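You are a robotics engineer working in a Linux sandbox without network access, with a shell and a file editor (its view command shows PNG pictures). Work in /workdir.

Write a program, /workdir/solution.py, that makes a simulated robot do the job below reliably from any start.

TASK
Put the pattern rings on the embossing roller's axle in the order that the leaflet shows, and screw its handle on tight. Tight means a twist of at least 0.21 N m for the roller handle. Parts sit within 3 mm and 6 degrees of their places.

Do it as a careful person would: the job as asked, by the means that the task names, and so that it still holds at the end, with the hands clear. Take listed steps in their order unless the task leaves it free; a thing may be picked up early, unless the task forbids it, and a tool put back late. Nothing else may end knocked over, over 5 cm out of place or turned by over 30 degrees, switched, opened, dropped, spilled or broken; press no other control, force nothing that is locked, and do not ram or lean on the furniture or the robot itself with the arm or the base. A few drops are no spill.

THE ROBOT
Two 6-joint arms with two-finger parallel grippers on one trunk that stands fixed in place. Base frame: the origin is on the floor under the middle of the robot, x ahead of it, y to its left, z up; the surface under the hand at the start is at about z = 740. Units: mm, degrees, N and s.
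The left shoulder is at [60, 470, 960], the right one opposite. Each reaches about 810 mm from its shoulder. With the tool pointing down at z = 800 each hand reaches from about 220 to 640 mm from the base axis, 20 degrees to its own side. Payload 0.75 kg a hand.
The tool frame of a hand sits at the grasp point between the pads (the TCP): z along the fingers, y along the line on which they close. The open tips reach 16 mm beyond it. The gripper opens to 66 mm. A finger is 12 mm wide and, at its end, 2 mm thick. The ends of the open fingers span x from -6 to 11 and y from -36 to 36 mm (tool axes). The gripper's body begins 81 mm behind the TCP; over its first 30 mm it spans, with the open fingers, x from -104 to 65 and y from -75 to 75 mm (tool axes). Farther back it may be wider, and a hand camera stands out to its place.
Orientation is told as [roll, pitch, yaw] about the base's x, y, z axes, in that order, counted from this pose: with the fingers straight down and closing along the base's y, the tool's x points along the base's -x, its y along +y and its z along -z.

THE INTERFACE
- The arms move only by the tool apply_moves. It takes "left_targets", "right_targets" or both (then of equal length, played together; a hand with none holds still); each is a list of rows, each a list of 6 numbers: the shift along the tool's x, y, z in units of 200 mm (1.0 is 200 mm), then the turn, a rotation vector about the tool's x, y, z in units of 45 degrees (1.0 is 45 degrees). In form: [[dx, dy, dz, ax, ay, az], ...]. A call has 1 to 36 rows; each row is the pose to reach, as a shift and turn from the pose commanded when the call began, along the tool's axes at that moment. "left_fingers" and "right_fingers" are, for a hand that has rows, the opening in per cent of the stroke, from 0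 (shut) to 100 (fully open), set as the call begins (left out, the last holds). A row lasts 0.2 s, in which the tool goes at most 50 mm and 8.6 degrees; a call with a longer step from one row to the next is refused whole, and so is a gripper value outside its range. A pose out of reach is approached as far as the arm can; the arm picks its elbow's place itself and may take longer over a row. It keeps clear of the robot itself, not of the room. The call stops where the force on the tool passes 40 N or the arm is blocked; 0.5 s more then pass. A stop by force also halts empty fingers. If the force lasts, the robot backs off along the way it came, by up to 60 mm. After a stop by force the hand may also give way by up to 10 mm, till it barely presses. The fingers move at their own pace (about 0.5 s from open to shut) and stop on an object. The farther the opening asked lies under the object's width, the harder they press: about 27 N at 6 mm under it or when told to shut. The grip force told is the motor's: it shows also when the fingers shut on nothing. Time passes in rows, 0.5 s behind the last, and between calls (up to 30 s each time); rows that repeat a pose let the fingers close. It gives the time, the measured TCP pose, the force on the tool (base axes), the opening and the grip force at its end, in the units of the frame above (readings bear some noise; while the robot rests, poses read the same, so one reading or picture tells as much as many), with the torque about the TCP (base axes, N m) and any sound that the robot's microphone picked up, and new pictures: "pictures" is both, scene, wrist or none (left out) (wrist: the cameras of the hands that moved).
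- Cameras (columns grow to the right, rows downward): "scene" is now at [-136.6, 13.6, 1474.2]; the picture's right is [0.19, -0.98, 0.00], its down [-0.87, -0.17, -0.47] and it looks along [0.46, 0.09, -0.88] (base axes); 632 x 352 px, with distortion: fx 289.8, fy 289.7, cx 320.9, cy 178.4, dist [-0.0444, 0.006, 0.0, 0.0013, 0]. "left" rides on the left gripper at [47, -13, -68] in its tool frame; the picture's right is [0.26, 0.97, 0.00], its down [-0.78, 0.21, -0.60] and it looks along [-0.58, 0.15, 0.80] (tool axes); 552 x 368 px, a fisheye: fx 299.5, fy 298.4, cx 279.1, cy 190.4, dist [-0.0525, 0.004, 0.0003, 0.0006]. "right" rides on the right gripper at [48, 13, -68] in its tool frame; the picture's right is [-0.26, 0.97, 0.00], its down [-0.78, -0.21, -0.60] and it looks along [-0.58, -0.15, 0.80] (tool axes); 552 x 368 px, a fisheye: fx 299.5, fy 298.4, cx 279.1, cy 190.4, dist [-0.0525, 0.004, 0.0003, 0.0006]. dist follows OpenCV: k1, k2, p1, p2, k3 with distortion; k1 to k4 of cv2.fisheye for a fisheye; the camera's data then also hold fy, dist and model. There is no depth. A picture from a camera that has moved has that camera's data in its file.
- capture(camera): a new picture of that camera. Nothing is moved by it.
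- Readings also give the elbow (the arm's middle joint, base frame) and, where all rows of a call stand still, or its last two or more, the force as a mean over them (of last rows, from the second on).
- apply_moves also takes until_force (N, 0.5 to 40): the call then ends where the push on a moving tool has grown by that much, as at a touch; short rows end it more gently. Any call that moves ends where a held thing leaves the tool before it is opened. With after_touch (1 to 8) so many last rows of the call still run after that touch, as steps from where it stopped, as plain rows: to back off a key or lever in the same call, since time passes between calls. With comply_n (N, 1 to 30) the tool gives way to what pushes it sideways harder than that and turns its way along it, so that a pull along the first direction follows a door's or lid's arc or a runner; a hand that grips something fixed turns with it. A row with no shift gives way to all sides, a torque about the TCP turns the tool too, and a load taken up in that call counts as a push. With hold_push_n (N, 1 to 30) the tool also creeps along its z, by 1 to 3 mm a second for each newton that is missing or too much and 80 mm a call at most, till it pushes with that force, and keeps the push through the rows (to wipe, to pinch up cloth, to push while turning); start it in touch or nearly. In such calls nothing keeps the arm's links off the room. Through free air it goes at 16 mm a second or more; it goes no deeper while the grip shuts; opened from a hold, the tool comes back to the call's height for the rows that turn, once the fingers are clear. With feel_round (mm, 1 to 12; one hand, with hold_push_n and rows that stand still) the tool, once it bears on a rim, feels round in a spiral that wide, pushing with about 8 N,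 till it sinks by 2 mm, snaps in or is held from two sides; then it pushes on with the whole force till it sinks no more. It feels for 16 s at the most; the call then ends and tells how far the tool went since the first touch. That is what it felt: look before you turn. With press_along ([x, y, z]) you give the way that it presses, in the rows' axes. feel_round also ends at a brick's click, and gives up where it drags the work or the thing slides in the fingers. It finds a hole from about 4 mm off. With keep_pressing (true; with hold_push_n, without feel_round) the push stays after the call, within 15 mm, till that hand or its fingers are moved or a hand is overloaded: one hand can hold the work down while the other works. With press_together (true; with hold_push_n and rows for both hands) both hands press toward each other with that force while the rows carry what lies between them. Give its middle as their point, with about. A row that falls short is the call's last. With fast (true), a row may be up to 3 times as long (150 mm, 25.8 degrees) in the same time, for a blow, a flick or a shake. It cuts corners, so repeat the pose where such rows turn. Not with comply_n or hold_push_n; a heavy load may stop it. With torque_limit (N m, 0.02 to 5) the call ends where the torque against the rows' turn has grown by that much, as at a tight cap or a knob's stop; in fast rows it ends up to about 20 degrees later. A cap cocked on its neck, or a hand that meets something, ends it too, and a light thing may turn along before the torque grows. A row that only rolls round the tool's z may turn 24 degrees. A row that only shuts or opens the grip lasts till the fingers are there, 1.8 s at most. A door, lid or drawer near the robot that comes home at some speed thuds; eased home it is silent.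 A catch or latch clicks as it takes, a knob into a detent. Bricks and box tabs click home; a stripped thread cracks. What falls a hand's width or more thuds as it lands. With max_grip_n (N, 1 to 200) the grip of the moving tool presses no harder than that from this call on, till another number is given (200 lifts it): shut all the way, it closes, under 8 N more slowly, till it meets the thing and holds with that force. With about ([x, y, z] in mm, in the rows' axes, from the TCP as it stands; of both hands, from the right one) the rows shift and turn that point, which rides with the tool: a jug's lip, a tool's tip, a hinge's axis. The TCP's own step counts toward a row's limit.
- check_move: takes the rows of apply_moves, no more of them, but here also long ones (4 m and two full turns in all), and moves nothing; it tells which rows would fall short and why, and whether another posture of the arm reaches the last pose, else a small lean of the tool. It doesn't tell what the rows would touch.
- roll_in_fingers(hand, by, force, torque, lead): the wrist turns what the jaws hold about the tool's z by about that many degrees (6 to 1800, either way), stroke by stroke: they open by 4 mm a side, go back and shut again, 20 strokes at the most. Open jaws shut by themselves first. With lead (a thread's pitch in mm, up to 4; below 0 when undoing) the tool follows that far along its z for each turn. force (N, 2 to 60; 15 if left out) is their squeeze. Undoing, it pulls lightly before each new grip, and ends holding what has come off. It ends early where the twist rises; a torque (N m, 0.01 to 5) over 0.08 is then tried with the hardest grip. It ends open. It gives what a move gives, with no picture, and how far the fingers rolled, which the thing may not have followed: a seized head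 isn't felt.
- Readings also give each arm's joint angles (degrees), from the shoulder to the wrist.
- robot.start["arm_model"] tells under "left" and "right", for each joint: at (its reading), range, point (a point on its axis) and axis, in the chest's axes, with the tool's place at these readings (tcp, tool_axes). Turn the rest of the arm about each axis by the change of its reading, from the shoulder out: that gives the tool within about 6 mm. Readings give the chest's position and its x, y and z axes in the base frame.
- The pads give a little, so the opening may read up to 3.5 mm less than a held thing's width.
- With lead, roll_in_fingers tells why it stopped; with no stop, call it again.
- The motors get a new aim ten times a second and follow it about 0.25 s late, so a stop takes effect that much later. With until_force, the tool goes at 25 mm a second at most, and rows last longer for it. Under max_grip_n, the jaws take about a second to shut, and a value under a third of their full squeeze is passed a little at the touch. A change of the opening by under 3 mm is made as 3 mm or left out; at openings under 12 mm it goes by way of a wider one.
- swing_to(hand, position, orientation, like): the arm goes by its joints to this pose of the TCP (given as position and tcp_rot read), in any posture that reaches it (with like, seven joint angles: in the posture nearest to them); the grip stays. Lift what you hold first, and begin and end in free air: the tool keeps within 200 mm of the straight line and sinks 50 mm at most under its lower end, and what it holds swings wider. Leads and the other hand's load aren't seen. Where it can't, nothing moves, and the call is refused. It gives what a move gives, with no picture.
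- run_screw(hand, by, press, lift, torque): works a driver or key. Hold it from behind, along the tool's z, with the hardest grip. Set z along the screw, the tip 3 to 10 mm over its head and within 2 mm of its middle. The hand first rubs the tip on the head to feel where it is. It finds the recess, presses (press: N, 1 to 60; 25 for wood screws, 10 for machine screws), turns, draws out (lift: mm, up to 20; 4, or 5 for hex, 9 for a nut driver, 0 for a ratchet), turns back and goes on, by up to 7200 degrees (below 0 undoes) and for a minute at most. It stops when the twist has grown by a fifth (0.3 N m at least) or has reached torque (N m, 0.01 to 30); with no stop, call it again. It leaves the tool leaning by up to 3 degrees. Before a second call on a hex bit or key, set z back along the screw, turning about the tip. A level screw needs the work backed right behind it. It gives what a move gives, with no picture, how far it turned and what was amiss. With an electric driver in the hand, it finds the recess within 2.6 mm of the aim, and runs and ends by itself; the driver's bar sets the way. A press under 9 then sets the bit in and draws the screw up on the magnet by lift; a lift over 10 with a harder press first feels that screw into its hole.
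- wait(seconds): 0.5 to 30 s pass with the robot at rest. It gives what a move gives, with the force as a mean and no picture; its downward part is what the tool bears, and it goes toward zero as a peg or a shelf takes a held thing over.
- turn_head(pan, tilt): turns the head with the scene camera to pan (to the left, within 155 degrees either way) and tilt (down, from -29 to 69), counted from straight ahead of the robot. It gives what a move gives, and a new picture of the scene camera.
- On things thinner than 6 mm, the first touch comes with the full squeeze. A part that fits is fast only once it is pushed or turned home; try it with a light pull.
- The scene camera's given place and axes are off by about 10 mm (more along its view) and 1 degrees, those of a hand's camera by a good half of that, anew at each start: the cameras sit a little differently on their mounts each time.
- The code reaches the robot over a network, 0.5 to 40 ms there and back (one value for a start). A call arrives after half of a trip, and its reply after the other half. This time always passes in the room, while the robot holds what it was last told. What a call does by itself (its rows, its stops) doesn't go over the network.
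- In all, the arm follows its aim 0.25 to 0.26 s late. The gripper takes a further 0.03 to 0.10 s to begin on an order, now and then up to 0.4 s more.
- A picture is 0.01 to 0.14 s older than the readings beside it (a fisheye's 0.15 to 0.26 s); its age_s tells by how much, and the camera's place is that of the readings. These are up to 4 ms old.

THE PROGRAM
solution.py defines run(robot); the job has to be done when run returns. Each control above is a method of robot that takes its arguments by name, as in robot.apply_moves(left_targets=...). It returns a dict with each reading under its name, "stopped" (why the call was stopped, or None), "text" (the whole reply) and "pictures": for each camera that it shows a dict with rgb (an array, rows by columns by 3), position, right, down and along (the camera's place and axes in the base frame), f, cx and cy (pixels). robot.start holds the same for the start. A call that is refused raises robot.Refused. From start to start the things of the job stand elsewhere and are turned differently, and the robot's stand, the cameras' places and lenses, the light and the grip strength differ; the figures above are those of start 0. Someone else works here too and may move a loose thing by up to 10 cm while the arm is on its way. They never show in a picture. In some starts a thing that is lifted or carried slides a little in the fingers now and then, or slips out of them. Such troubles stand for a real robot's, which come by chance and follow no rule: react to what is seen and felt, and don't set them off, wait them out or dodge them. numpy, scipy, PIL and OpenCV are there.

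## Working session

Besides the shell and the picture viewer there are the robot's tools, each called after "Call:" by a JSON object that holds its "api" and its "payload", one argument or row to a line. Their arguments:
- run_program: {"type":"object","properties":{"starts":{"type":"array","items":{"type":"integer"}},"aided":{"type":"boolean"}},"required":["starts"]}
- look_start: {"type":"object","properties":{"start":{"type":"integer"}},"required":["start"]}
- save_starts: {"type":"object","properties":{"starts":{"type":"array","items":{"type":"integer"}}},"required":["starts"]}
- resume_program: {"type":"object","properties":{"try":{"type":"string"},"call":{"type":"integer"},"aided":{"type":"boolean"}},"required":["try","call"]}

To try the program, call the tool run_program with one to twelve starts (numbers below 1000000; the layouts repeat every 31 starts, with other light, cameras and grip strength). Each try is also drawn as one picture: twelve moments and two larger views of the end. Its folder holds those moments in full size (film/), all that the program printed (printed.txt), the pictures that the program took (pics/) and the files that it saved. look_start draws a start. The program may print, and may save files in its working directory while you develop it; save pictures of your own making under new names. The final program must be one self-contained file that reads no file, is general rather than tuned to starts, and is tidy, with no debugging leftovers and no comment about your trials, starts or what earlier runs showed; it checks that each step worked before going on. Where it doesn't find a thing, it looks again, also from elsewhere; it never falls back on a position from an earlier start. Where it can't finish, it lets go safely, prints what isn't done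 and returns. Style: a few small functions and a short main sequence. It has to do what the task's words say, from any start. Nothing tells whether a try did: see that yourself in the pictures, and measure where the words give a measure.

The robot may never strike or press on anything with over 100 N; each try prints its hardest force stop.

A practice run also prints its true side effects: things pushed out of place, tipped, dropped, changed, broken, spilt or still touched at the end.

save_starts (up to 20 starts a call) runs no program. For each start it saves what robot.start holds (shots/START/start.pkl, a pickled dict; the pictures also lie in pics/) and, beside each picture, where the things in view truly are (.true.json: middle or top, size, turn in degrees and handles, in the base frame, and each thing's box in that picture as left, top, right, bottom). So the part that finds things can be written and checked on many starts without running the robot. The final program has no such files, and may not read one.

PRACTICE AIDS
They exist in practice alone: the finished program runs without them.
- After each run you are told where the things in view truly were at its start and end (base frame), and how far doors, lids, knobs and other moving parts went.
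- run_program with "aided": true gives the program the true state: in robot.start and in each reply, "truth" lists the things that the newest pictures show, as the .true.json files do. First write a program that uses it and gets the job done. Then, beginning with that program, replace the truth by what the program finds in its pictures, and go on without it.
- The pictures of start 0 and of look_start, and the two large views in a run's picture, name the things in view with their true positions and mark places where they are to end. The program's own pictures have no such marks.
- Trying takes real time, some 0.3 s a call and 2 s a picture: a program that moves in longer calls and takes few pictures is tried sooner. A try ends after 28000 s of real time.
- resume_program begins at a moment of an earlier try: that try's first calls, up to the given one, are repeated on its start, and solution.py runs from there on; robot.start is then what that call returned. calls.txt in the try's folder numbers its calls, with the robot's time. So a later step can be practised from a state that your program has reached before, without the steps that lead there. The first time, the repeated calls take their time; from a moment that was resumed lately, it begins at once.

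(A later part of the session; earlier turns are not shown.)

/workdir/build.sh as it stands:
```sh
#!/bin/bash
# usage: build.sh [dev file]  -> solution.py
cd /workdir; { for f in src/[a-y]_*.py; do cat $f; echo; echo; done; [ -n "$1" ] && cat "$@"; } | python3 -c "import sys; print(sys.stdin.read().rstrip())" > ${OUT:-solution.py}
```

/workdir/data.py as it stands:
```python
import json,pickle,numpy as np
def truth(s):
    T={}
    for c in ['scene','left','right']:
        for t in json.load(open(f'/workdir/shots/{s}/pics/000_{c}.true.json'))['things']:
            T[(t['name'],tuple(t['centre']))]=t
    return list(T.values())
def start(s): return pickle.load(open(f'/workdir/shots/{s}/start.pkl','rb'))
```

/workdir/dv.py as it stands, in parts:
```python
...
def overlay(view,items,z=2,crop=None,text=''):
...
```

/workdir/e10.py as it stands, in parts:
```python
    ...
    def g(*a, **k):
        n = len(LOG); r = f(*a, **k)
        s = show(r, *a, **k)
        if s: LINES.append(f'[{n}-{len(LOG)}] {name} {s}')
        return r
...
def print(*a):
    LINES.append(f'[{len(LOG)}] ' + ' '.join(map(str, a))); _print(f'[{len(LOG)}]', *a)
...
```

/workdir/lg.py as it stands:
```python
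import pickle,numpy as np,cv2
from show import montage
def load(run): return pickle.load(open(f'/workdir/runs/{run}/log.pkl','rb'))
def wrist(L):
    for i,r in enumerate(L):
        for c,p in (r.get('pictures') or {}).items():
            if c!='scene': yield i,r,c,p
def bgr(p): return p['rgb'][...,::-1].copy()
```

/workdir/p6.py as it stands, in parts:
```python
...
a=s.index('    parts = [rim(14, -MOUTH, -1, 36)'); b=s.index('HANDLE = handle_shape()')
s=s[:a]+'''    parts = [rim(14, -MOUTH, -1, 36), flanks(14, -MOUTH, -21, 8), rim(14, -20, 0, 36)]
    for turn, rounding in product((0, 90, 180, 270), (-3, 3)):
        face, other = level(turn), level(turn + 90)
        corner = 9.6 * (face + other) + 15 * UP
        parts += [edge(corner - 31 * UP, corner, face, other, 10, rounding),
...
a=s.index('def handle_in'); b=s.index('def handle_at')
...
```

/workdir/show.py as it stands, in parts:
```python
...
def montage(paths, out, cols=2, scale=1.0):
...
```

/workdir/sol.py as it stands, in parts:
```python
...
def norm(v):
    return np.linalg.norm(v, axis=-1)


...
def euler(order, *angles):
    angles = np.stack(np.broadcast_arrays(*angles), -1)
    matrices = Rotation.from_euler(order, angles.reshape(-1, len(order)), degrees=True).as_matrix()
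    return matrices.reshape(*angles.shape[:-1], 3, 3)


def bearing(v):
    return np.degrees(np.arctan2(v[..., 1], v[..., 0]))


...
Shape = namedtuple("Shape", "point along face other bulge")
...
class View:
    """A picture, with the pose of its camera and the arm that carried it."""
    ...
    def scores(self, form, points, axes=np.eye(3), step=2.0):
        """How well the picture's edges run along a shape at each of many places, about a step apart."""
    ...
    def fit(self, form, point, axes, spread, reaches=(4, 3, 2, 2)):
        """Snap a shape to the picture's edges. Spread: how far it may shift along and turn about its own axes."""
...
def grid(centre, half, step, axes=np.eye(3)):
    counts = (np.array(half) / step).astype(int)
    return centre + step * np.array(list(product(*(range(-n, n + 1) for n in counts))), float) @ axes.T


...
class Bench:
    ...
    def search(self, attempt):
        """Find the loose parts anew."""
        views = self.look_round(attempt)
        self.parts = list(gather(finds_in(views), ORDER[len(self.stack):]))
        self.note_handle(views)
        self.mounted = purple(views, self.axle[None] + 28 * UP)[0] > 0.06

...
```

```bash
cd /workdir; cat src/g_grips.py src/h_rings.py src/i_handle.py src/y_main.py
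```

```text
# ---------------------------------------------------------------- ways to take hold of a part

# The corner of the fingers that is lowest when the hand leans, and the middle of their shut ends.
NAIL, POINTER = np.array([8.6, 0, 15.6]), np.array([3.6, 0, 15.6])
# A way to hold a part: the tool's pose at the table, the part's width and the fingers' opening,
# whether the part can go to the axle as it is held, and how awkward all that is.
Grip = namedtuple("Grip", "part arm point axes width gap direct cost")


def holds(grip):
    return -5 < grip.arm.width - grip.width < 4


def check_hold(grip):
    if not holds(grip):
        raise Trouble(f"the {grip.part.kind} part is not in the fingers")


def roomy(bench, batch, least=3):
    """Those of a batch of grips that leave the hand room; the tighter ones cost more."""
    rooms = bench.room(batch.arm, batch.point, batch.axes, batch.gap, batch.part)
    direct, costs = np.broadcast_arrays(batch.direct, batch.cost - np.minimum(rooms, 10))
    return [batch._replace(point=batch.point[i], axes=batch.axes[i], direct=direct[i], cost=costs[i])
            for i in np.flatnonzero(rooms > least)]


def easiest(grips, attempt=0):
    """The least awkward grip that clears the robot's body. After a mishap the choice is varied a little."""
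    chance = np.random.default_rng(attempt)
    grips = sorted(grips, key=lambda grip: grip.cost + 3 * bool(attempt) * chance.random())
    return next((grip for grip in grips if not grip.arm.meets_body(grip.point, grip.axes)), None)


def threading_way(bench, arm, lean):
    """A heading at which the hand can slide a ring down the axle and back away from it, or None."""
    for turn in (0, 15, -15, 30, -30, 45, -45):
        heading = bearing(bench.axle - arm.shoulder) + turn * arm.sign
        over = bench.axle - leaning(heading, lean) @ NAIL
        path = over + np.outer((40, 0, -60, -120, -112), UP) - np.outer((0, 0, 0, 0, 45), level(heading))
        if arm.reaches(arm.solve(path, leaning(heading, lean))):
            return heading
    return None


def ring_grips(bench, ring):
    """Grips across a ring. The arms cannot reach over the axle from above, so only leaning ones are of use there."""
    radius, height = RINGS[ring.kind]
    turns, leans = combinations(np.arange(-120, 121, 10), (0, 10, 20, 30, 35, 40, 45))
    for arm in bench.arms:
        axes = leaning(bearing(ring.point - arm.shoulder) + turns, leans)
        points = at_height(ring.point, TABLE + height / 5) - axes @ NAIL
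        direct = np.isin(leans, [lean for lean in (30, 35, 40, 45) if threading_way(bench, arm, lean) is not None])
        costs = abs(turns) / 40 + abs(leans - 35) / 10 + norm(ring.point - bench.axle) / 200 + 6 * ~direct
        yield from roomy(bench, Grip(ring, arm, points, axes, 2 * radius, min(2 * radius + 13, 66), direct, costs))


def handle_grips(bench, handle):
    """Grips across the handle's square and from end to end; only one from straight above is of use at the axle."""
    along = handle.axes[:, 2]
    for arm, (width, gap, shift, turn) in product(bench.arms, ((26, 44, 0, 0), (MOUTH + 18, 66, 9, 90))):
        turns, leans = combinations((turn, turn + 180), (0, 15, 30, 45))
        axes, plain = leaning(bearing(along) + turns, leans), (turns == 0) & (leans == 0)
        points = at_height(handle.point - shift * along, TABLE + 2.5) - axes @ NAIL
        points += np.where(plain, 15, 4)[:, None] * axes[..., 0]
        direct = plain & (norm(bench.axle - arm.shoulder) < 690)
        costs = 8 * ~direct + width / 25 + leans / 30
        yield from roomy(bench, Grip(handle, arm, points, axes, width, gap, direct, costs))


def grips_on(bench, part):
    return handle_grips(bench, part) if part.kind == "handle" else ring_grips(bench, part)


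def touches(bench, part):
    """Ways to set the shut fingers on the handle or into a ring's hole."""
    turns, leans, rolls = combinations(np.arange(-60, 61, 2), np.arange(20, 63, 2.5), np.arange(-120, 121, 10))
    top = part.point + (13 if part.kind == "handle" else 0) * UP
    for arm in bench.arms:
        axes = leaning(bearing(top - arm.shoulder) + turns, leans) @ euler("Z", rolls)
        points = top - axes @ POINTER + np.outer(abs(axes[:, 2]) @ (5, 2, 0), UP)
        yield from roomy(bench, Grip(part, arm, points, axes, 0, 0, False, leans / 30 + abs(rolls) / 90), 0)


def hemmed_in(bench, part):
    """Whether a part could not be gripped beside the finished stack, even with the other parts gone."""
    later = copy(bench)
    later.stack, later.parts = ORDER, []
    return not any(grips_on(later, part))


def drags(bench, part):
    """Touches, each with a way along which it can draw the part out into the open; the best come first."""
    lengths, headings = combinations((50, 70, 90, 110, 130), np.arange(0, 360, 5))
    paths = np.linspace(0, lengths[:, None] * level(headings), 7)
    gaps = bench.gaps(at_height(part.point, TABLE) + paths, part) - RINGS.get(part.kind, (30,))[0]
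    ranked = np.argsort(lengths / 20 - gaps.min(0).clip(max=5) - gaps[-1].clip(max=30) / 3)
    paths = paths[:, ranked[gaps.min(0)[ranked] > min(gaps[0, 0], 0) - 1]]
    candidates = sorted(touches(bench, part), key=lambda touch: touch.cost)
    for touch in candidates[::1 + len(candidates) // 100]:
        rooms = bench.room(touch.arm, touch.point + paths, touch.axes, 0, part)
        for way in paths[-1, rooms.min(0) > np.minimum(rooms[0], 3) - 1.5]:
            if not hemmed_in(bench, Thing(part.kind, part.point + way, part.axes)):
                yield touch, way
# ---------------------------------------------------------------- picking up and setting down

def find_again(bench, part, view):
    """Bring a part's pose up to date. Tells whether the view shows it."""
    if part.kind == "handle":
        handle = handle_in([view], grid(at_height(part.point, LYING), (130, 130, 0), 3.5), part.axes[:, 2])
        pose = handle and handle[:2]
    else:
        tops = (view.ray_to(top, part.point[2]) for half in (12, 110)
                for top in rings_near(view, part.kind, part.point, half))
        pose = next(((top, part.axes) for top in tops if bench.gaps(top[None], part)[0] > 10), None)
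    if pose:
        part.point, part.axes = pose
    return bool(pose)


def lower(arm, point, axes, within=2.5):
    """Go down a short way where something may be in the way."""
    arm.move(point, axes, step=8, within=within, tries=5)
    if arm.tool()[0][2] > point[2] + 4.5:
        raise Trouble("the hand met something on its way down")


def pick_up(bench, grip):
    """Look at the part from above, take it and lift it a little. Gives None if it has moved since it was last seen."""
    arm, part, (point, axes) = bench.use(grip.arm), grip.part, (grip.part.point, grip.part.axes)
    travel(arm, grip.point + (45 if part.kind == "handle" else 32) * UP, grip.axes, **arm.fingers(grip.gap))
    if not find_again(bench, part, arm.look()):
        raise Trouble(f"the {part.kind} part is not where it was")
    turn = spin_of(part.axes @ axes.T) * UP
    if norm(part.point - point) > 6 or norm(turn) > 6:
        return None
    point, axes = at_height(part.point + spin(turn) @ (grip.point - point), grip.point[2]), spin(turn) @ grip.axes
    arm.move(point + (part.point[2] - TABLE + 8) * UP, axes, within=2)
    lower(arm, point, axes, 1.5)
    arm.grip(0)
    bench.held = grip = grip._replace(point=arm.tool()[0], axes=arm.tool()[1])
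    check_hold(grip)
    arm.move(grip.point + 45 * UP)
    return grip


def set_down(bench, grip):
    """Put the held part on a free spot from which it can go to the axle."""
    arm, part, ways = grip.arm, grip.part, []
    for rank, spot in enumerate(bench.free_spots(part)):
        spot, turns = at_height(spot, part.point[2]), np.arange(-90, 91, 15)
        swings = euler("Z", bearing(spot - arm.shoulder) + turns + 90 - bearing(grip.axes[:, 1]))
        backward = swings @ part.axes[:, 2] @ unit(bench.nearest.shoulder - spot) > 0.8
        ways += roomy(bench, grip._replace(point=spot + swings @ (grip.point - part.point), axes=swings @ grip.axes,
                                           cost=rank / 2 + abs(turns) / 150 + 4 * backward))
    there = easiest(ways)
    if there is None:
        raise Trouble(f"there is no room to put the {part.kind} part down")
    travel(arm, there.point + 20 * UP, there.axes)
    arm.move(there.point + 0.5 * UP, step=8, within=2, tries=2)
    arm.grip(grip.gap)
    swing = there.axes @ grip.axes.T
    part.point, part.axes, bench.held = there.point + swing @ (part.point - grip.point), swing @ part.axes, None
    arm.move(there.point + 45 * UP)


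def draw_out(bench, parts):
    """Draw one of these parts along the table with the fingertips, if there is a way."""
    touch, way = next(chain(*(drags(bench, part) for part in parts)), (None, None))
    if touch is None:
        return
    arm, part, offset = bench.use(touch.arm), touch.part, touch.point - touch.part.point
    travel(arm, touch.point + 30 * UP, touch.axes, **arm.fingers(0))
    find_again(bench, part, arm.look())
    start = part.point + offset
    if norm(start - touch.point) < 8:
        arm.move(start + 5 * UP, touch.axes, within=1.5)
        arm.follow(list(arm.solve(start - 7 * UP + np.outer(np.linspace(-0.2, 1, 18).clip(0), way), touch.axes)))
        end = arm.tool()[0]
        arm.move(end + 35 * UP, touch.axes, step=15)
        part.point = at_height(end - offset, part.point[2])
        find_again(bench, part, arm.look())


def make_room(bench, attempt):
    """Draw out the parts that lie behind the holder, while the axle is still bare."""
    for part in bench.parts * 5:
        if hemmed_in(bench, part):
            draw_out(bench, [part])


def fetch(bench, kind, attempt):
    """Take a part so that it can go to the axle, after moving it to a better place if need be."""
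    parts = [part for part in bench.parts if part.kind == kind]
    if not parts:
        raise Trouble(f"no {kind} part shows on the table")
    for _ in range(6):
        grip = easiest((grip for part in parts for grip in grips_on(bench, part)), attempt)
        if grip is None:
            draw_out(bench, parts)
            continue
        if grip.direct:
            bench.tip(grip.arm)
        grip = pick_up(bench, grip)
        if grip and grip.direct:
            return grip
        if grip:
            set_down(bench, grip)
    raise Trouble(f"the {kind} part cannot be brought to the axle")


# ---------------------------------------------------------------- the rings

def dab(grip, point, axes, step):
    """Dab the held part down on the axle's tip, a little aside each time, till the tip slips in. Tells where it did."""
    arm, across = grip.arm, euler("Z", bearing(axes[:, 2]))
    for aside in sorted(grid(np.zeros(3), (5, 3, 0), step), key=lambda aside: norm(aside * (1, 1.7, 0)))[:17]:
        over = point + across @ aside
        arm.move(over + 4 * UP, axes, within=step / 2, tries=5)
        arm.move(over - 9 * UP, axes, step=2 * step)
        check_hold(grip)
        if arm.tool()[0][2] < over[2] - 4.5:
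            return over
        arm.move(arm.tool()[0] + 4 * UP)
    raise Trouble(f"the {grip.part.kind} part does not go over the axle's tip")


def thread(bench, grip):
    """Slide the held ring down the axle and let go of it just over the stack."""
    arm, kind, tip = grip.arm, grip.part.kind, bench.tip(grip.arm)
    lean, height = 5 * round(np.degrees(np.arccos(-grip.axes[2, 2])) / 5), RINGS[kind][1]
    heading = threading_way(bench, arm, lean)
    axes = euler("Z", heading + 90 - bearing(grip.axes[:, 1])) @ grip.axes
    top = (grip.part.point - grip.point) @ grip.axes
    travel(arm, tip + (height + 36) * UP - axes @ top, axes)
    view, (point, axes) = arm.look(), arm.tool()
    check_hold(grip)
    ring = ring_at(view, kind, point + axes @ top, euler("Z", heading), (10, 2, 8))
    if ring is None:
        raise Trouble(f"the {kind} ring sits badly in the fingers")
    top = (ring.point - point) @ axes
    axes = spin(np.degrees(np.cross(ring.axes[:, 2], UP))) @ axes
    seen = axle_in([view], tip, bare_axle(bench.stacked))
    over = dab(grip, (tip if seen is None else seen) + height * UP - axes @ top, axes, 2.5)
    deepest = min(TIP - bench.stacked - 1.5, 120)
    for depth in [*np.arange(20, deepest - 4, 20), deepest]:
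        lower(arm, over - depth * UP, axes)
    arm.grip(min(grip.gap + 4, 66))
    bench.held = None
    bench.parts.remove(grip.part)
    arm.move(over - (deepest - 8) * UP - 45 * level(heading), axes)


def on_stack(bench, arm, kind, views):
    """Whether one of the views shows a ring of this colour lying flat on the stack."""
    top = at_height(bench.tip(arm), bench.stacked + RINGS[kind][1])
    for view in views:
        ring = ring_at(view, kind, top, np.eye(3), (0.5, 0.5, 25))
        if ring and abs(ring.point[2] - top[2]) < 3.5 and ring_colour(view, ring.point, RINGS[kind][0]) == kind:
            return True
    return False


def add_ring(bench, attempt):
    kind, arm = ORDER[len(bench.stack)], bench.nearest
    if not (attempt and on_stack(bench, arm, kind, bench.stack_views(arm))):
        grip = fetch(bench, kind, attempt)
        thread(bench, grip)
        if not on_stack(bench, grip.arm, kind, chain([grip.arm.look()], bench.stack_views(grip.arm))):
            raise Trouble(f"the {kind} ring does not lie on the stack")
    bench.stack.append(kind)
# ---------------------------------------------------------------- the handle

# The arms cannot reach over the axle from above, so a level hand turns the handle, a quarter turn at a time.
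STROKE, TIGHT = 45, 0.3
# The mouth of the handle's thread and the way to its other end, in the tool's frame.
Hold = namedtuple("Hold", "mouth along")
MIDDLE = Hold(np.array([MOUTH, 0, 2]), -X)


def upright(arm, hold, tip, turn, height):
    """The tool's pose that stands the handle over the axle's tip, with its mouth at this height above it."""
    axes = leaning(bearing(tip - arm.shoulder) + turn, 90)
    axes = spin(np.degrees(np.cross(axes @ hold.along, UP))) @ axes
    return tip + height * UP - axes @ hold.mouth, axes


def turn_hand(bench, arm, lean):
    """Swing the hand from pointing down (lean 0) to level (90) or back, in the air in front of the axle."""
    heading = bearing(bench.axle - arm.shoulder)
    down, flat = ((at_height(bench.axle - back * level(heading), HIGH + 40), leaning(heading, angle))
                  for back, angle in ((150, 0), (90, 90)))
    travel(arm, *(down if lean else flat))
    arm.bend_over(*(flat if lean else down))


def hold_in(view, arm, point, axes):
    """How the handle sits in the hand, given its likely pose in the tool's frame."""
    here, tool = arm.tool()
    handle = handle_at(view, here + tool @ point, tool @ axes)
    if handle is None:
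        raise Trouble("the handle does not show between the fingers")
    return Hold((handle.point - MOUTH * handle.axes[:, 2] - here) @ tool, handle.axes[:, 2] @ tool)


def put_on(bench, grip):
    """Stand the handle over the axle's tip, slip it on and start its thread."""
    arm, tip = grip.arm, bench.tip(grip.arm)
    likely = (grip.part.point - grip.point) @ grip.axes, grip.axes.T @ grip.part.axes
    turn_hand(bench, arm, 90)
    hold, views = hold_in(arm.look(), arm, *likely), []
    arm.move(*upright(arm, hold, tip, 0, 25))
    for turn in (STROKE, -STROKE, 0):
        arm.move(*upright(arm, hold, tip, turn, 7), within=2.5, tries=3)
        views.append(arm.look())
    seen, hold = axle_in(views, tip, flanks(3.7, -6, -1.5, 10)), hold_in(views[-1], arm, *likely)
    tip = tip if seen is None else seen
    dab(grip, *upright(arm, hold, tip, 0, 0), 1.5)
    bench.held, bench.mounted, bench.tips[arm] = None, True, tip
    bench.parts.remove(grip.part)
    arm.move(*upright(arm, hold, tip, -STROKE, -11))


def screw_down(bench, arm):
    """Turn the handle clockwise, pressing lightly, till the twist is well over what is asked."""
    tip = bench.tips.get(arm, bench.axle)
    for _ in range(32):
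        arm.grip(56)
        arm.move(*upright(arm, MIDDLE, tip, STROKE, -9), within=2, tries=3)
        arm.grip(0)
        if not 21 < arm.width < 38:
            raise Trouble("the handle is not between the fingers")
        stopped = arm.follow(arm.line(*upright(arm, MIDDLE, tip, -STROKE, -12), 5), torque_limit=TIGHT)
        if stopped:
            arm.grip(56)
            if "torque" not in stopped or not seated(arm.look(), at_height(tip, bench.stacked)):
                raise Trouble(f"the handle is not yet down on the rings: {stopped}")
            return
    raise Trouble("the handle turns without getting tight")


def add_handle(bench, attempt):
    if bench.mounted:
        arm = bench.use(bench.nearest)
        turn_hand(bench, arm, 90)
        arm.move(*upright(arm, MIDDLE, bench.axle, 0, 50))
        arm.move(*upright(arm, MIDDLE, bench.axle, 0, -9))
    else:
        grip = fetch(bench, "handle", attempt)
        arm = grip.arm
        put_on(bench, grip)
    screw_down(bench, arm)
# ---------------------------------------------------------------- the job

def clear_hands(bench):
    """Put down what is held and bring both hands back to their resting poses."""
    for arm in bench.arms:
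        grip = bench.held if bench.held and bench.held.arm is arm and holds(bench.held) else None
        if grip is None and arm.width > 10:
            arm.grip(arm.width + 14)
        arm.move(at_height(arm.tool()[0], HIGH + 40))
        if arm.bent < 0:
            turn_hand(bench, arm, 0)
        if grip:
            set_down(bench, grip)
    bench.held = None
    for arm in bench.arms:
        park(arm)
        arm.swing(arm.joints)


def persist(bench, step):
    """Try a step until it works. After a mishap, the hands are cleared and the table is looked over again."""
    for attempt in range(8):
        try:
            if attempt:
                clear_hands(bench)
                if step is not Bench.survey:
                    bench.search(attempt)
            return step(bench, attempt)
        except (Trouble, bench.robot.Refused) as trouble:
            print(f"Trying again: {trouble}")
    raise Trouble("too many attempts failed")


def run(robot):
    bench = Bench(robot)
    try:
        for step in [Bench.survey, make_room, *[add_ring] * len(ORDER), add_handle]:
            persist(bench, step)
        print("The rings are on the axle and the handle is tight.")
    except Trouble as trouble:
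        print(f"Not done, as {trouble}: {len(ORDER) - len(bench.stack)} rings are not on, and the handle is not tight.")
    try:
        clear_hands(bench)
    except (Trouble, robot.Refused) as trouble:
        print(f"The hands are not back at rest: {trouble}")
```

```bash
cd /workdir; cat ln.py; python3 ln.py 036_start75 'handle|axle_in|Trying|hold' | tail -40; cat runs/036_start75/printed.txt | tail -5; cat t15.py; cat t25.py
```

```text
import pickle,sys,re
for run in sys.argv[1].split(','):
    N=pickle.load(open(f'runs/{run}/notes.pkl','rb'))
    for l in N[0][1]:
        if len(sys.argv)<3 or re.search(sys.argv[2],l): print(re.sub(r'array|\s{2,}',' ',l))
[49-49] axle_in (3,  ([0.85, 0.05]))
[60-60] axle_in (1,  ([0.05, 0.08]))
[87-87] axle_in (1,  ([0.02, 0.02]))
[110-110] axle_in (1,  ([0.13, 0.18]))
[133-133] axle_in (1,  ([0.05, 0.07]))
[156-156] axle_in (1,  ([0.18, 0.15]))
[179-179] axle_in (1,  ([0.07, 0.09]))
[223-223] axle_in (1,  ([0.04, 0.06]))
[243-243] axle_in (1,  ([0.03, 0.04]))
[265-265] axle_in (1,  ([0.18, 0.15]))
[284-284] axle_in (1,  ([0.06, 0.09]))
[321-321] axle_in (1,  ([0.15, 0.21]))
[328-337] pick_up ('handle', 'left', True, -9.0, 'lean', 0, 'shift',  ([-0.03, 0.69]), 'w', 25.0)
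[343-343] handle_at ( ([ 1.08, 0.23, -0.54]),  ([-0.06, 0.6 , 0. ]), 0.79)
[351-351] axle_in (3,  ([3.93, 0.1 ]))
[351-351] handle_at ( ([1.05, 0.23, 0.05]),  ([-0.02, 0.86, 0. ]), 0.81)
[451] Trying again: the handle part does not go over the axle's tip
[455-461] set_down ('handle',  ([340. , 10. , 753.83]))
[498-506] pick_up ('handle', 'left', True, -9.0, 'lean', 0, 'shift',  ([ 0.38, -0.11]), 'w', 25.0)
[511-511] handle_at ( ([ 1.34, -0.32, -0.66]),  ([0.01, 0.53, 0. ]), 0.78)
[520-520] axle_in (3,  ([0.54, 0.13]))
[520-520] handle_at ( ([ 1.24, -0.33, -0.08]),  ([-0.01, 0.75, 0. ]), 0.81)
[520-523] dab ('handle',  ([0., 0., 0.]), -7.0)
[603] The rings are on the axle and the handle is tight.
[451] Trying again: the handle part does not go over the axle's tip
[603] The rings are on the axle and the handle is tight.
from dv import *
L=load(sys.argv[1]); a,b=int(sys.argv[3]),int(sys.argv[4])
for i,c,q,r in commands(L,sys.argv[2]):
    if a<=i<=b:
        s=sys.argv[2]; print(i,len(r['call'][1].get(s+'_targets',[])),np.array(r[s+'_position']).round(1),'q',q.round(1),'lag',(c-q).round(2),'F',np.array(r[s+'_wrist_force']).round(0), r['stopped'] or '')
from t23 import *
ims=[]
for a in sys.argv[1:]:
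    run,i=a.split(':'); i=int(i); L=load(run)
    while not L[i].get('pictures'): i-=1
    r=L[i]; c=list(r['pictures'])[0]; im=r['pictures'][c]['rgb'][...,::-1].copy(); cv2.putText(im,f'{run} {i} {c}',(3,15),0,.5,(0,0,255),1); ims.append(im)
montage(ims,'v/a.png',3,1)
```

```bash
cd /workdir; python3 t25.py 036_start75:346 036_start75:348 036_start75:351 036_start75:515 036_start75:517 036_start75:520; cat vn.py; cat e10.py e11.py spy.py
```

```text
from dv import *
def notes(run): return pickle.load(open(f'runs/{run}/notes.pkl','rb'))
def draw(L,n,z=1.3,w=200,h=150):
    name,i,side,place,axes,items=n; v=View(L[i]['pictures'][side],place,axes)
    return overlay(v,[(Shape(*f),p,a) for f,p,a in items],z,(items[0][1],w,h),f'{name} {i}')
if __name__=='__main__':
    run=sys.argv[1]; L=load(run); N=[n for n in notes(run) if n[0] in sys.argv[2].split(',')]
    if len(sys.argv)>3: N=[n for n in N if int(sys.argv[3])<=n[1]<=int(sys.argv[4])]
    montage([draw(L,n) for n in N[:12]],'v/a.png',4,1)
LINES = []; NOTES.append(('lines', LINES))
def traced(name, show):
    f = globals()[name]
    def g(*a, **k):
        n = len(LOG); r = f(*a, **k)
        s = show(r, *a, **k)
        if s: LINES.append(f'[{n}-{len(LOG)}] {name} {s}')
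        return r
    globals()[name] = g
def keep(view, name, items):
    NOTES.append((name, [i for i, r in enumerate(LOG) if any(p is view.picture for p in (r.get('pictures') or {}).values())][0], view.arm.side, view.place, view.axes, [(tuple(f), p, a) for f, p, a in items]))
def s_ring(r, view, kind, top, axes, half):
    if r: keep(view, 'ring', [(ring_shape(kind), r.point, r.axes)])
    return (kind, r and ((r.point - top) @ axes, r.axes[:2, 2] * 57, round(r.quality, 2), ring_colour(view, r.point, RINGS[kind][0])))
traced('ring_at', s_ring)
def s_axle(r, views, near, form):
    for v in views: keep(v, 'axle', [(form, near if r is None else r, np.eye(3))])
    return (len(views), None if r is None else (r - near)[:2])
traced('axle_in', s_axle)
traced('pick_up', lambda r, b, g: (g.part.kind, g.arm.side, g.direct, round(g.cost, 1), 'lean', round(np.degrees(np.arccos(min(1, -g.axes[2, 2])))), 'shift', r and (r.point - g.point)[:2], 'w', g.arm.width))
traced('set_down', lambda r, b, g: (g.part.kind, g.part.point))
traced('on_stack', lambda r, *a: str(r))
def state(b):
    NOTES.append(('state', len(LOG) - 1, dict(errors=[a.errors for a in b.arms], mounts=[a.mount for a in b.arms], command=[a.command for a in b.arms], parts=[(p.kind, p.point, p.axes) for p in b.parts], axle=b.axle, leaflet=b.leaflet, tips={a.side: t for a, t in b.tips.items()}, stack=list(b.stack))))
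_print = print
def print(*a):
    LINES.append(f'[{len(LOG)}] ' + ' '.join(map(str, a))); _print(f'[{len(LOG)}]', *a)
def s_handle(r, view, point, axes):
    if r: keep(view, 'handle', [(FERRULE, r.point, r.axes)])
    return r and ((r.point - point) @ axes, spin_of(axes.T @ r.axes), round(r.quality, 2))
traced('handle_at', s_handle)
traced('dab', lambda r, g, p, a, s: (g.part.kind, (r - p) @ euler('Z', bearing(a[:, 2])), round((g.arm.tool()[0] - r)[2], 1)))
BENCH = []
def s_seated(r, view, seat):
    out = level(bearing(view.place - seat) + np.arange(-30, 31, 10)) * 14
    return (r, [int(100 * purple([view], seat + out + h * UP).mean()) for h in range(14, 24)])
traced('seated', s_seated)
traced('draw_out', lambda r, b, parts: (parts[0].kind, parts[0].point))
_persist = persist
def persist(b, step):
    if not BENCH: BENCH.append(b)
    _persist(b, step); state(b)
run = spied(run)
import pickle, time, traceback
np.set_printoptions(precision=2, suppress=True, linewidth=200, legacy='1.25')
LOG = []
NOTES = []
class Spy:
    def __init__(s, robot):
        s.robot, s.start, s.Refused = robot, robot.start, robot.Refused
        LOG.append(robot.start)
    def __getattr__(s, name):
        def call(**kw):
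            r = getattr(s.robot, name)(**kw)
            r = dict(r); r['call'] = (name, kw); LOG.append(r)
            return r
        return call
def dump():
    pickle.dump(LOG, open('log.pkl', 'wb')); pickle.dump(NOTES, open('notes.pkl', 'wb'))
def spied(f):
    def run(robot):
        try: f(Spy(robot))
        except Exception: print(traceback.format_exc()[-900:])
        dump()
    return run
```

View /workdir/v/a.png

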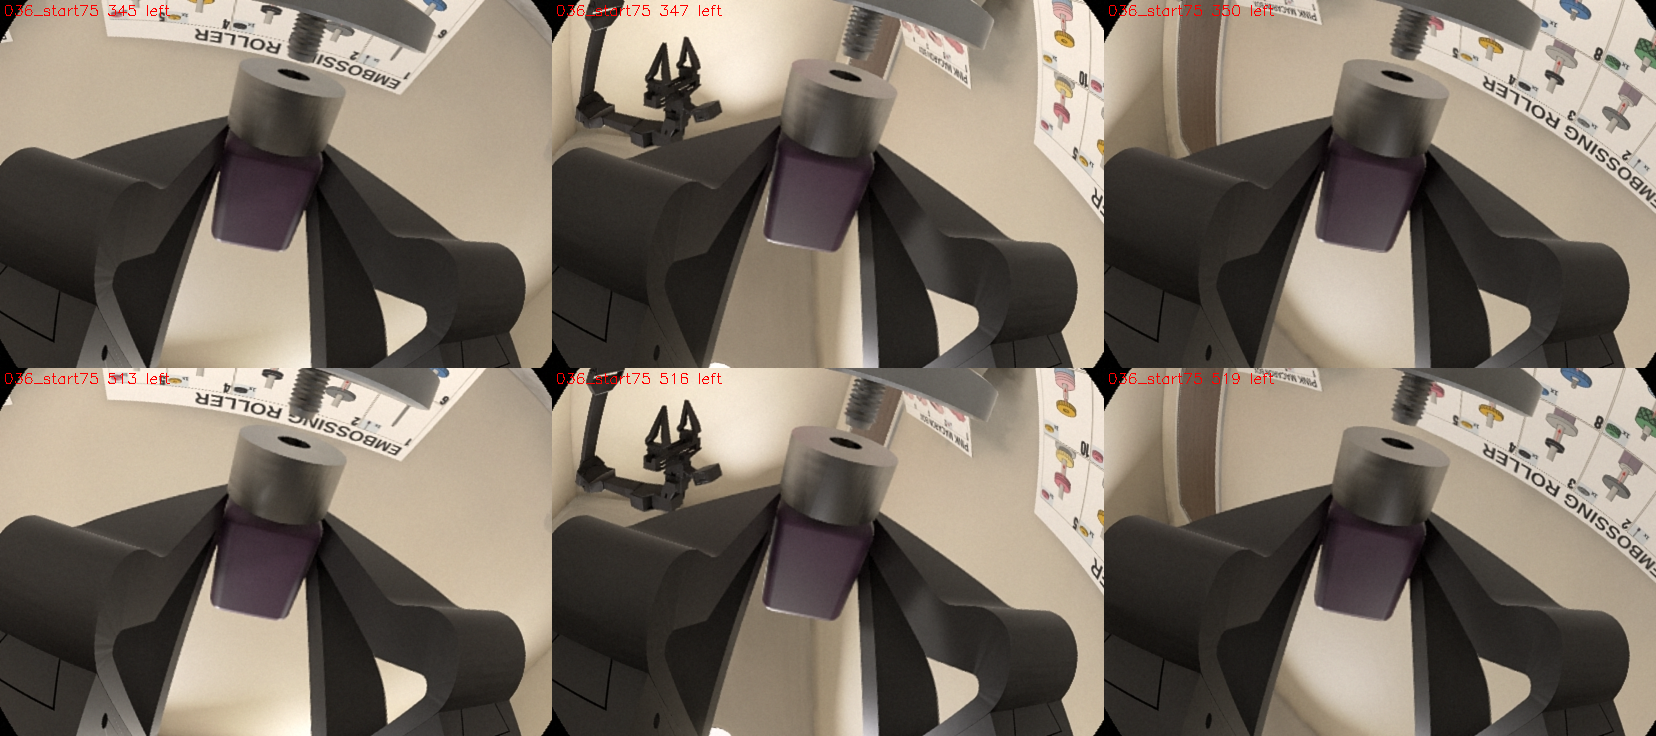

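```bash
cd /workdir; OUT=sol.py ./build.sh; cat > t50.py <<'EOF'
from dv import *
import sys
def notes(run): return pickle.load(open(f'runs/{run}/notes.pkl','rb'))
import glob,os
for d in sorted(glob.glob('runs/03[146]_*')):
    run=os.path.basename(d)
    if not os.path.exists(d+'/notes.pkl'): continue
    L=load(run); N=[n for n in notes(run) if n[0]=='axle' and len(n[5][0][0][0])==20]
    for k in range(0,len(N),3):
        out=[]
        for n in N[k:k+3]:
            name,i,side,place,axes,items=n; v=View(L[i]['pictures'][side],place,axes)
            form=Shape(*items[0][0]); near=items[0][1]
            ax=euler("Z",bearing(near-v.place)); places=grid(near,(0,9,0),0.25,ax)
            sc=v.scores(form,places,step=0.4)
            tip=v.fit(form,places[sc.argmax()],ax,(0.1,3,0.1,0.3,0.1,0.01),(3,2,2))
            out.append(f'{i}: {(tip.point-near)@ax[:,1]:5.2f} s{sc.max():.2f} q{tip.quality:.2f}')
        print(run,' | '.join(out))
EOF
python3 t50.py
```

```text
031_start4 317: -0.01 s0.65 q0.65 | 319:  0.05 s0.68 q0.68 | 322: -0.05 s0.73 q0.68
031_start64 540: -0.24 s0.43 q0.65 | 543: -0.26 s0.68 q0.52 | 546:  0.35 s0.80 q0.82
031_start85 325: -0.16 s0.67 q0.71 | 327: -0.08 s0.53 q0.57 | 329:  0.22 s0.76 q0.63
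031_start86 341: -0.04 s0.70 q0.76 | 343: -0.03 s0.75 q0.76 | 346:  0.04 s0.72 q0.76
031_start89 428: -0.02 s0.67 q0.69 | 430:  0.01 s0.61 q0.48 | 433:  0.01 s0.64 q0.62
034_start62 327: -0.10 s0.67 q0.82 | 329: -0.13 s0.73 q0.79 | 332:  0.15 s0.56 q0.66
034_start63 368: -0.07 s0.68 q0.68 | 370: -0.08 s0.59 q0.59 | 373:  0.05 s0.80 q0.74
034_start65 331: -0.07 s0.77 q0.77 | 333: -0.12 s0.70 q0.58 | 336:  0.12 s0.88 q0.66
034_start68 321: -0.15 s0.77 q0.73 | 323: -0.15 s0.63 q0.62 | 325:  0.18 s0.76 q0.66
034_start69 364:  0.03 s0.86 q0.87 | 366:  0.03 s0.70 q0.74 | 368: -0.04 s0.79 q0.84
034_start70 369:  0.19 s0.75 q0.64 | 372:  0.44 s0.65 q0.43 | 375: -0.44 s0.78 q0.38
034_start71 340: -0.04 s0.78 q0.85 | 342: -0.05 s0.73 q0.72 | 344:  0.05 s0.76 q0.70
034_start72 316: -0.03 s0.73 q0.79 | 318: -0.03 s0.47 q0.60 | 320:  0.05 s0.77 q0.64
034_start73 338: -0.33 s0.71 q0.56 | 341: -0.25 s0.66 q0.56 | 344:  0.44 s0.75 q0.64
034_start74 406:  0.03 s0.74 q0.64 | 408:  0.01 s0.74 q0.61 | 411: -0.05 s0.87 q0.78
036_start126 348:  0.22 s0.60 q0.63 | 350:  0.22 s0.63 q0.68 | 353: -0.33 s0.78 q0.70
036_start75 345:  1.50 s0.80 q0.50 | 347:  1.48 s0.69 q0.44 | 350: -2.00 s0.83 q0.78
036_start75 513:  0.08 s0.82 q0.80 | 516:  0.08 s0.73 q0.79 | 519: -0.10 s0.85 q0.73
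036_start76 352:  0.04 s0.67 q0.72 | 354:  0.02 s0.58 q0.64 | 356: -0.02 s0.57 q0.51
036_start77 311: -0.07 s0.83 q0.68 | 313: -0.10 s0.70 q0.56 | 317:  0.08 s0.86 q0.59
036_start78 349: -0.18 s0.91 q0.89 | 351: -0.16 s0.61 q0.70 | 353:  0.25 s0.87 q0.81
036_start79 343:  0.02 s0.67 q0.56 | 345:  0.10 s0.43 q0.68 | 348: -0.02 s0.74 q0.47
036_start80 328:  0.08 s0.69 q0.72 | 330:  0.10 s0.48 q0.67 | 333: -0.12 s0.74 q0.72
036_start81 373:  0.06 s0.69 q0.84 | 377:  0.09 s0.51 q0.67 | 380: -0.10 s0.64 q0.82
036_start82 371:  0.08 s0.60 q0.61 | 373:  0.01 s0.63 q0.56 | 376:  7.33 s0.60 q0.58
036_start83 363:  0.07 s0.73 q0.66 | 365:  0.06 s0.81 q0.80 | 367: -0.09 s0.82 q0.68
036_start84 326:  0.05 s0.74 q0.82 | 328:  0.05 s0.73 q0.64 | 331: -0.09 s0.73 q0.68
036_start98 328: -0.04 s0.31 q0.54 | 331: -0.05 s0.60 q0.51 | 334:  0.06 s0.57 q0.46
```

```bash
cd /workdir; cat dv.py | head -40; cat > t51.py <<'EOF'
from dv import *
import sys,re,time
def notes(run): return pickle.load(open(f'runs/{run}/notes.pkl','rb'))
def axle_new(views, near, form):
    places = grid(near, (6, 6, 0), 0.3)
    scores = np.mean([view.scores(form, places, step=0.4) for view in views], 0) - 0.015 * norm(places - near)
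    sides, offsets = [], []
    for view in views:
        axes = euler("Z", bearing(near - view.place))
        tip = view.fit(form, places[scores.argmax()], axes, (0.1, 3, 0.1, 0.3, 0.1, 0.01), (3, 2, 2))
        if tip.quality > 0.4:
            sides.append(axes[:, 1])
            offsets.append((tip.point - near) @ axes[:, 1])
    return near + np.linalg.lstsq(sides, offsets, rcond=0.15)[0] if sides else None
import glob,os
big=0;tot=0
for d in sorted(glob.glob('runs/03[46]_*')):
    run=os.path.basename(d)
    if not os.path.exists(d+'/notes.pkl'): continue
    L=load(run); NN=notes(run); N=[n for n in NN if n[0]=='axle']
    lines=[l for l in NN[0][1] if 'axle_in' in l]
    k=0
    for l in lines:
        cnt=int(re.search(r'axle_in \((\d)',l).group(1)); g=N[k:k+cnt]; k+=cnt
        if 'None' in l: sh=np.zeros(2)
        else: sh=np.array([float(x) for x in re.search(r'\[\s*([-\d.e]+)\s*,\s*([-\d.e]+)\s*\]\)',l).groups()])
        views=[View(L[n[1]]['pictures'][n[2]],n[3],n[4]) for n in g]; form=Shape(*g[0][5][0][0]); old=g[0][5][0][1]; near=old-np.r_[sh,0]
        t=time.time(); new=axle_new(views,near,form); t=time.time()-t; tot+=1
        if new is None or 'None' in l or norm(new-old)>0.3 or (cnt==3 and len(form.point)==20): print(run,g[0][1],cnt,len(form.point),'old',None if 'None' in l else sh,'new',None if new is None else (new-near)[:2].round(2),round(t,2))
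print(tot)
EOF
python3 t51.py
```

```text
from sol import *
from lg import load,wrist,bgr,montage
import data,time,sys,pickle
np.set_printoptions(precision=2,suppress=True,linewidth=200,legacy='1.25')
NAME={'guide':'grey','spacer':'black','fluted':'yellow','ribbed':'pink','beaded':'blue','quilted':'green'}
def true_rings(T): return [(k:=NAME[t['name'].split()[0]],np.r_[t['centre'][:2],TABLE+RINGS[k][1]]) for t in T if t['name'].endswith(' ring')]
def overlay(view,items,z=2,crop=None,text=''):
    im=cv2.resize(view.picture['rgb'][...,::-1],None,fx=z,fy=z,interpolation=cv2.INTER_CUBIC)
    for form,p,a in items:
        px,n,sh=view.outline(form,p[None],a)
        for u in px[0][sh[0]]: cv2.circle(im,tuple(((u+.5)*z).astype(int)),1,(0,0,255),-1)
    if crop is not None:
        c,w,h=crop; u=(view.pixels(c)*z).astype(int) if len(c)==3 else (np.array(c)*z).astype(int); B=1500
        im=cv2.copyMakeBorder(im,B,B,B,B,0)[u[1]+B-h:u[1]+B+h,u[0]+B-w:u[0]+B+w].copy()
    cv2.putText(im,text,(3,15),0,.45,(0,0,255),1)
    return im
class Fake:
    def __init__(s,start): s.start=start
def replay(run,sides=None,pick=None):
    L=load(run); rb=Fake(L[0]); arms={c:Arm(rb,c) for c in('left','right')}; views=[]
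    for i,r,c,p in wrist(L):
        if i==0 or (pick is not None and i not in pick): continue
        a=arms[c]; a.read(r)
        if a.mount is None:
            place,axes=given_pose(p); a.mount=(place-a.told[0])@a.told[1],a.told[1].T@axes
        v=View(p,*a.camera(),a); v.i=i; v.reply=r; views.append(v)
    sc=[r['pictures']['scene'] for r in L[1:] if 'scene' in (r.get('pictures') or {})][0]
    return L,[a for a in arms.values() if a.mount is not None],View(sc,*given_pose(sc)),views
def align(rings,T):
    """rigid 2-D map from truth to the program's frame"""
    R=true_rings(T); A=[];B=[]
    for r in rings:
        k,t=min(R,key=lambda x:norm(x[1]-r.point)+1000*(x[0]!=r.kind))
        if norm(t-r.point)<45: A.append(t);B.append(r.point)
    A,B=np.array(A),np.array(B); ca,cb=A.mean(0),B.mean(0); h=np.angle(np.sum(((B-cb)[:,:2]@[1,1j])*np.conj((A-ca)[:,:2]@[1,1j])),deg=True); Rz=euler('Z',h)
    f=lambda p:(np.array(p,float)-ca)@Rz.T+cb
    return f,h,norm(f(A)-B)
import os
def calibrated(run):
    L,arms,sc,views=replay(run); fn=f'v/cal2_{run}.pkl'
034_start62 327 3 20 old [0.6  0.57] new [0.59 0.56] 0.1
034_start63 368 3 20 old [-1.06 -0.23] new [-1.05 -0.24] 0.11
034_start65 331 3 20 old [-0.5 -1.7] new [-0.53 -1.73] 0.11
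034_start68 321 3 20 old [-0.47 -0.1 ] new [-0.47 -0.11] 0.11
034_start69 364 3 20 old [-0.48 -0.71] new [-0.49 -0.72] 0.11
034_start70 369 3 20 old [-2.28 -3.51] new [-2.15 -3.41] 0.1
034_start71 340 3 20 old [-0.3   0.09] new [-0.3   0.09] 0.12
034_start72 316 3 20 old [-0.46 -1.19] new [-0.46 -1.2 ] 0.1
034_start73 338 3 20 old [-1.15  0.54] new [0.3  0.42] 0.12
034_start74 406 3 20 old [-0.69  0.78] new [-0.71  0.78] 0.1
036_start126 348 3 20 old [-0.56  0.58] new [-0.57  0.57] 0.11
036_start75 345 3 20 old [3.93 0.1 ] new [-0.15  0.63] 0.13
036_start75 513 3 20 old [0.54 0.13] new [0.54 0.14] 0.11
036_start76 352 3 20 old [-0.37  0.78] new [-0.39  0.79] 0.11
036_start77 311 3 20 old [-0.41 -0.56] new [-0.41 -0.58] 0.12
036_start78 349 3 20 old [-0.2 -0. ] new [0.09 0.53] 0.1
036_start79 343 3 20 old [-1.3  -0.43] new [-1.29 -0.35] 0.11
036_start80 328 3 20 old [0.16 0.58] new [0.18 0.61] 0.11
036_start81 373 3 20 old [-0.72 -1.21] new [-0.7  -1.21] 0.11
036_start82 371 3 20 old [0.3  0.87] new [0.25 0.87] 0.1
036_start83 363 3 20 old [-0.5  -0.11] new [-0.5 -0.1] 0.11
036_start84 326 3 20 old [-0.45  0.34] new [-0.45  0.33] 0.12
036_start98 328 3 20 old [-0.2  0.4] new [-0.21  0.41] 0.11
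329
```

```bash
cd /workdir; for r in runs/034_* runs/036_*; do n=$(basename $r); [ -f $r/notes.pkl ] && echo $n $(python3 ln.py $n "dab \('handle"); done
```

```text
034_start62 [333-346] dab ('handle', ([-1.5, -0. , 0. ]), -8.1)
034_start63 [374-378] dab ('handle', ([0., 0., 0.]), -6.6)
034_start65 [337-340] dab ('handle', ([0., 0., 0.]), -6.3)
034_start67
034_start68 [326-331] dab ('handle', ([0., 0., 0.]), -7.2)
034_start69 [369-372] dab ('handle', ([0., 0., 0.]), -6.3)
034_start70 [376-379] dab ('handle', ([0., 0., 0.]), -6.4)
034_start71 [345-351] dab ('handle', ([0., 0., 0.]), -6.0)
034_start72 [321-332] dab ('handle', ([-1.5, 0. , 0. ]), -6.7)
034_start73 [345-348] dab ('handle', ([0., 0., 0.]), -6.1)
034_start74 [412-416] dab ('handle', ([0., 0., 0.]), -6.6)
034_start95
036_start126 [354-360] dab ('handle', ([0., 0., 0.]), -7.1)
036_start75 [520-523] dab ('handle', ([0., 0., 0.]), -7.0)
036_start76 [357-363] dab ('handle', ([0., 0., 0.]), -6.4)
036_start77 [318-328] dab ('handle', ([-1.5, -0. , 0. ]), -6.8)
036_start78 [354-356] dab ('handle', ([0., 0., 0.]), -6.5)
036_start79 [349-355] dab ('handle', ([0., 0., 0.]), -7.5)
036_start80 [334-344] dab ('handle', ([-1.5, -0. , 0. ]), -7.3)
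036_start81 [381-387] dab ('handle', ([0., 0., 0.]), -7.1)
036_start82 [377-383] dab ('handle', ([0., 0., 0.]), -7.2)
036_start83 [368-374] dab ('handle', ([0., 0., 0.]), -5.3)
036_start84 [332-358] dab ('handle', ([ 0. , -1.5, 0. ]), -7.2)
036_start98 [335-338] dab ('handle', ([0., 0., 0.]), -8.6)
```

```bash
cd /workdir; cat > t52.py <<'EOF'
from dv import *
def notes(run): return pickle.load(open(f'runs/{run}/notes.pkl','rb'))
ims=[]
for run,first,d in (('034_start73',338,(1.45,-0.12)),('036_start78',349,(0.29,0.53))):
    L=load(run); N=[n for n in notes(run) if n[0]=='axle' and n[1]>=first][:3]
    for sh in ((0,0),d):
        for n in N:
            v=View(L[n[1]]['pictures'][n[2]],n[3],n[4]); p=n[5][0][1]+np.r_[sh,0]
            ims.append(overlay(v,[(Shape(*n[5][0][0]),p,np.eye(3))],4,(p,130,130),f'{run} {n[1]} {sh}'))
montage(ims,'v/a.png',6,1)
EOF
python3 t52.py
```

```text
(no output)
```

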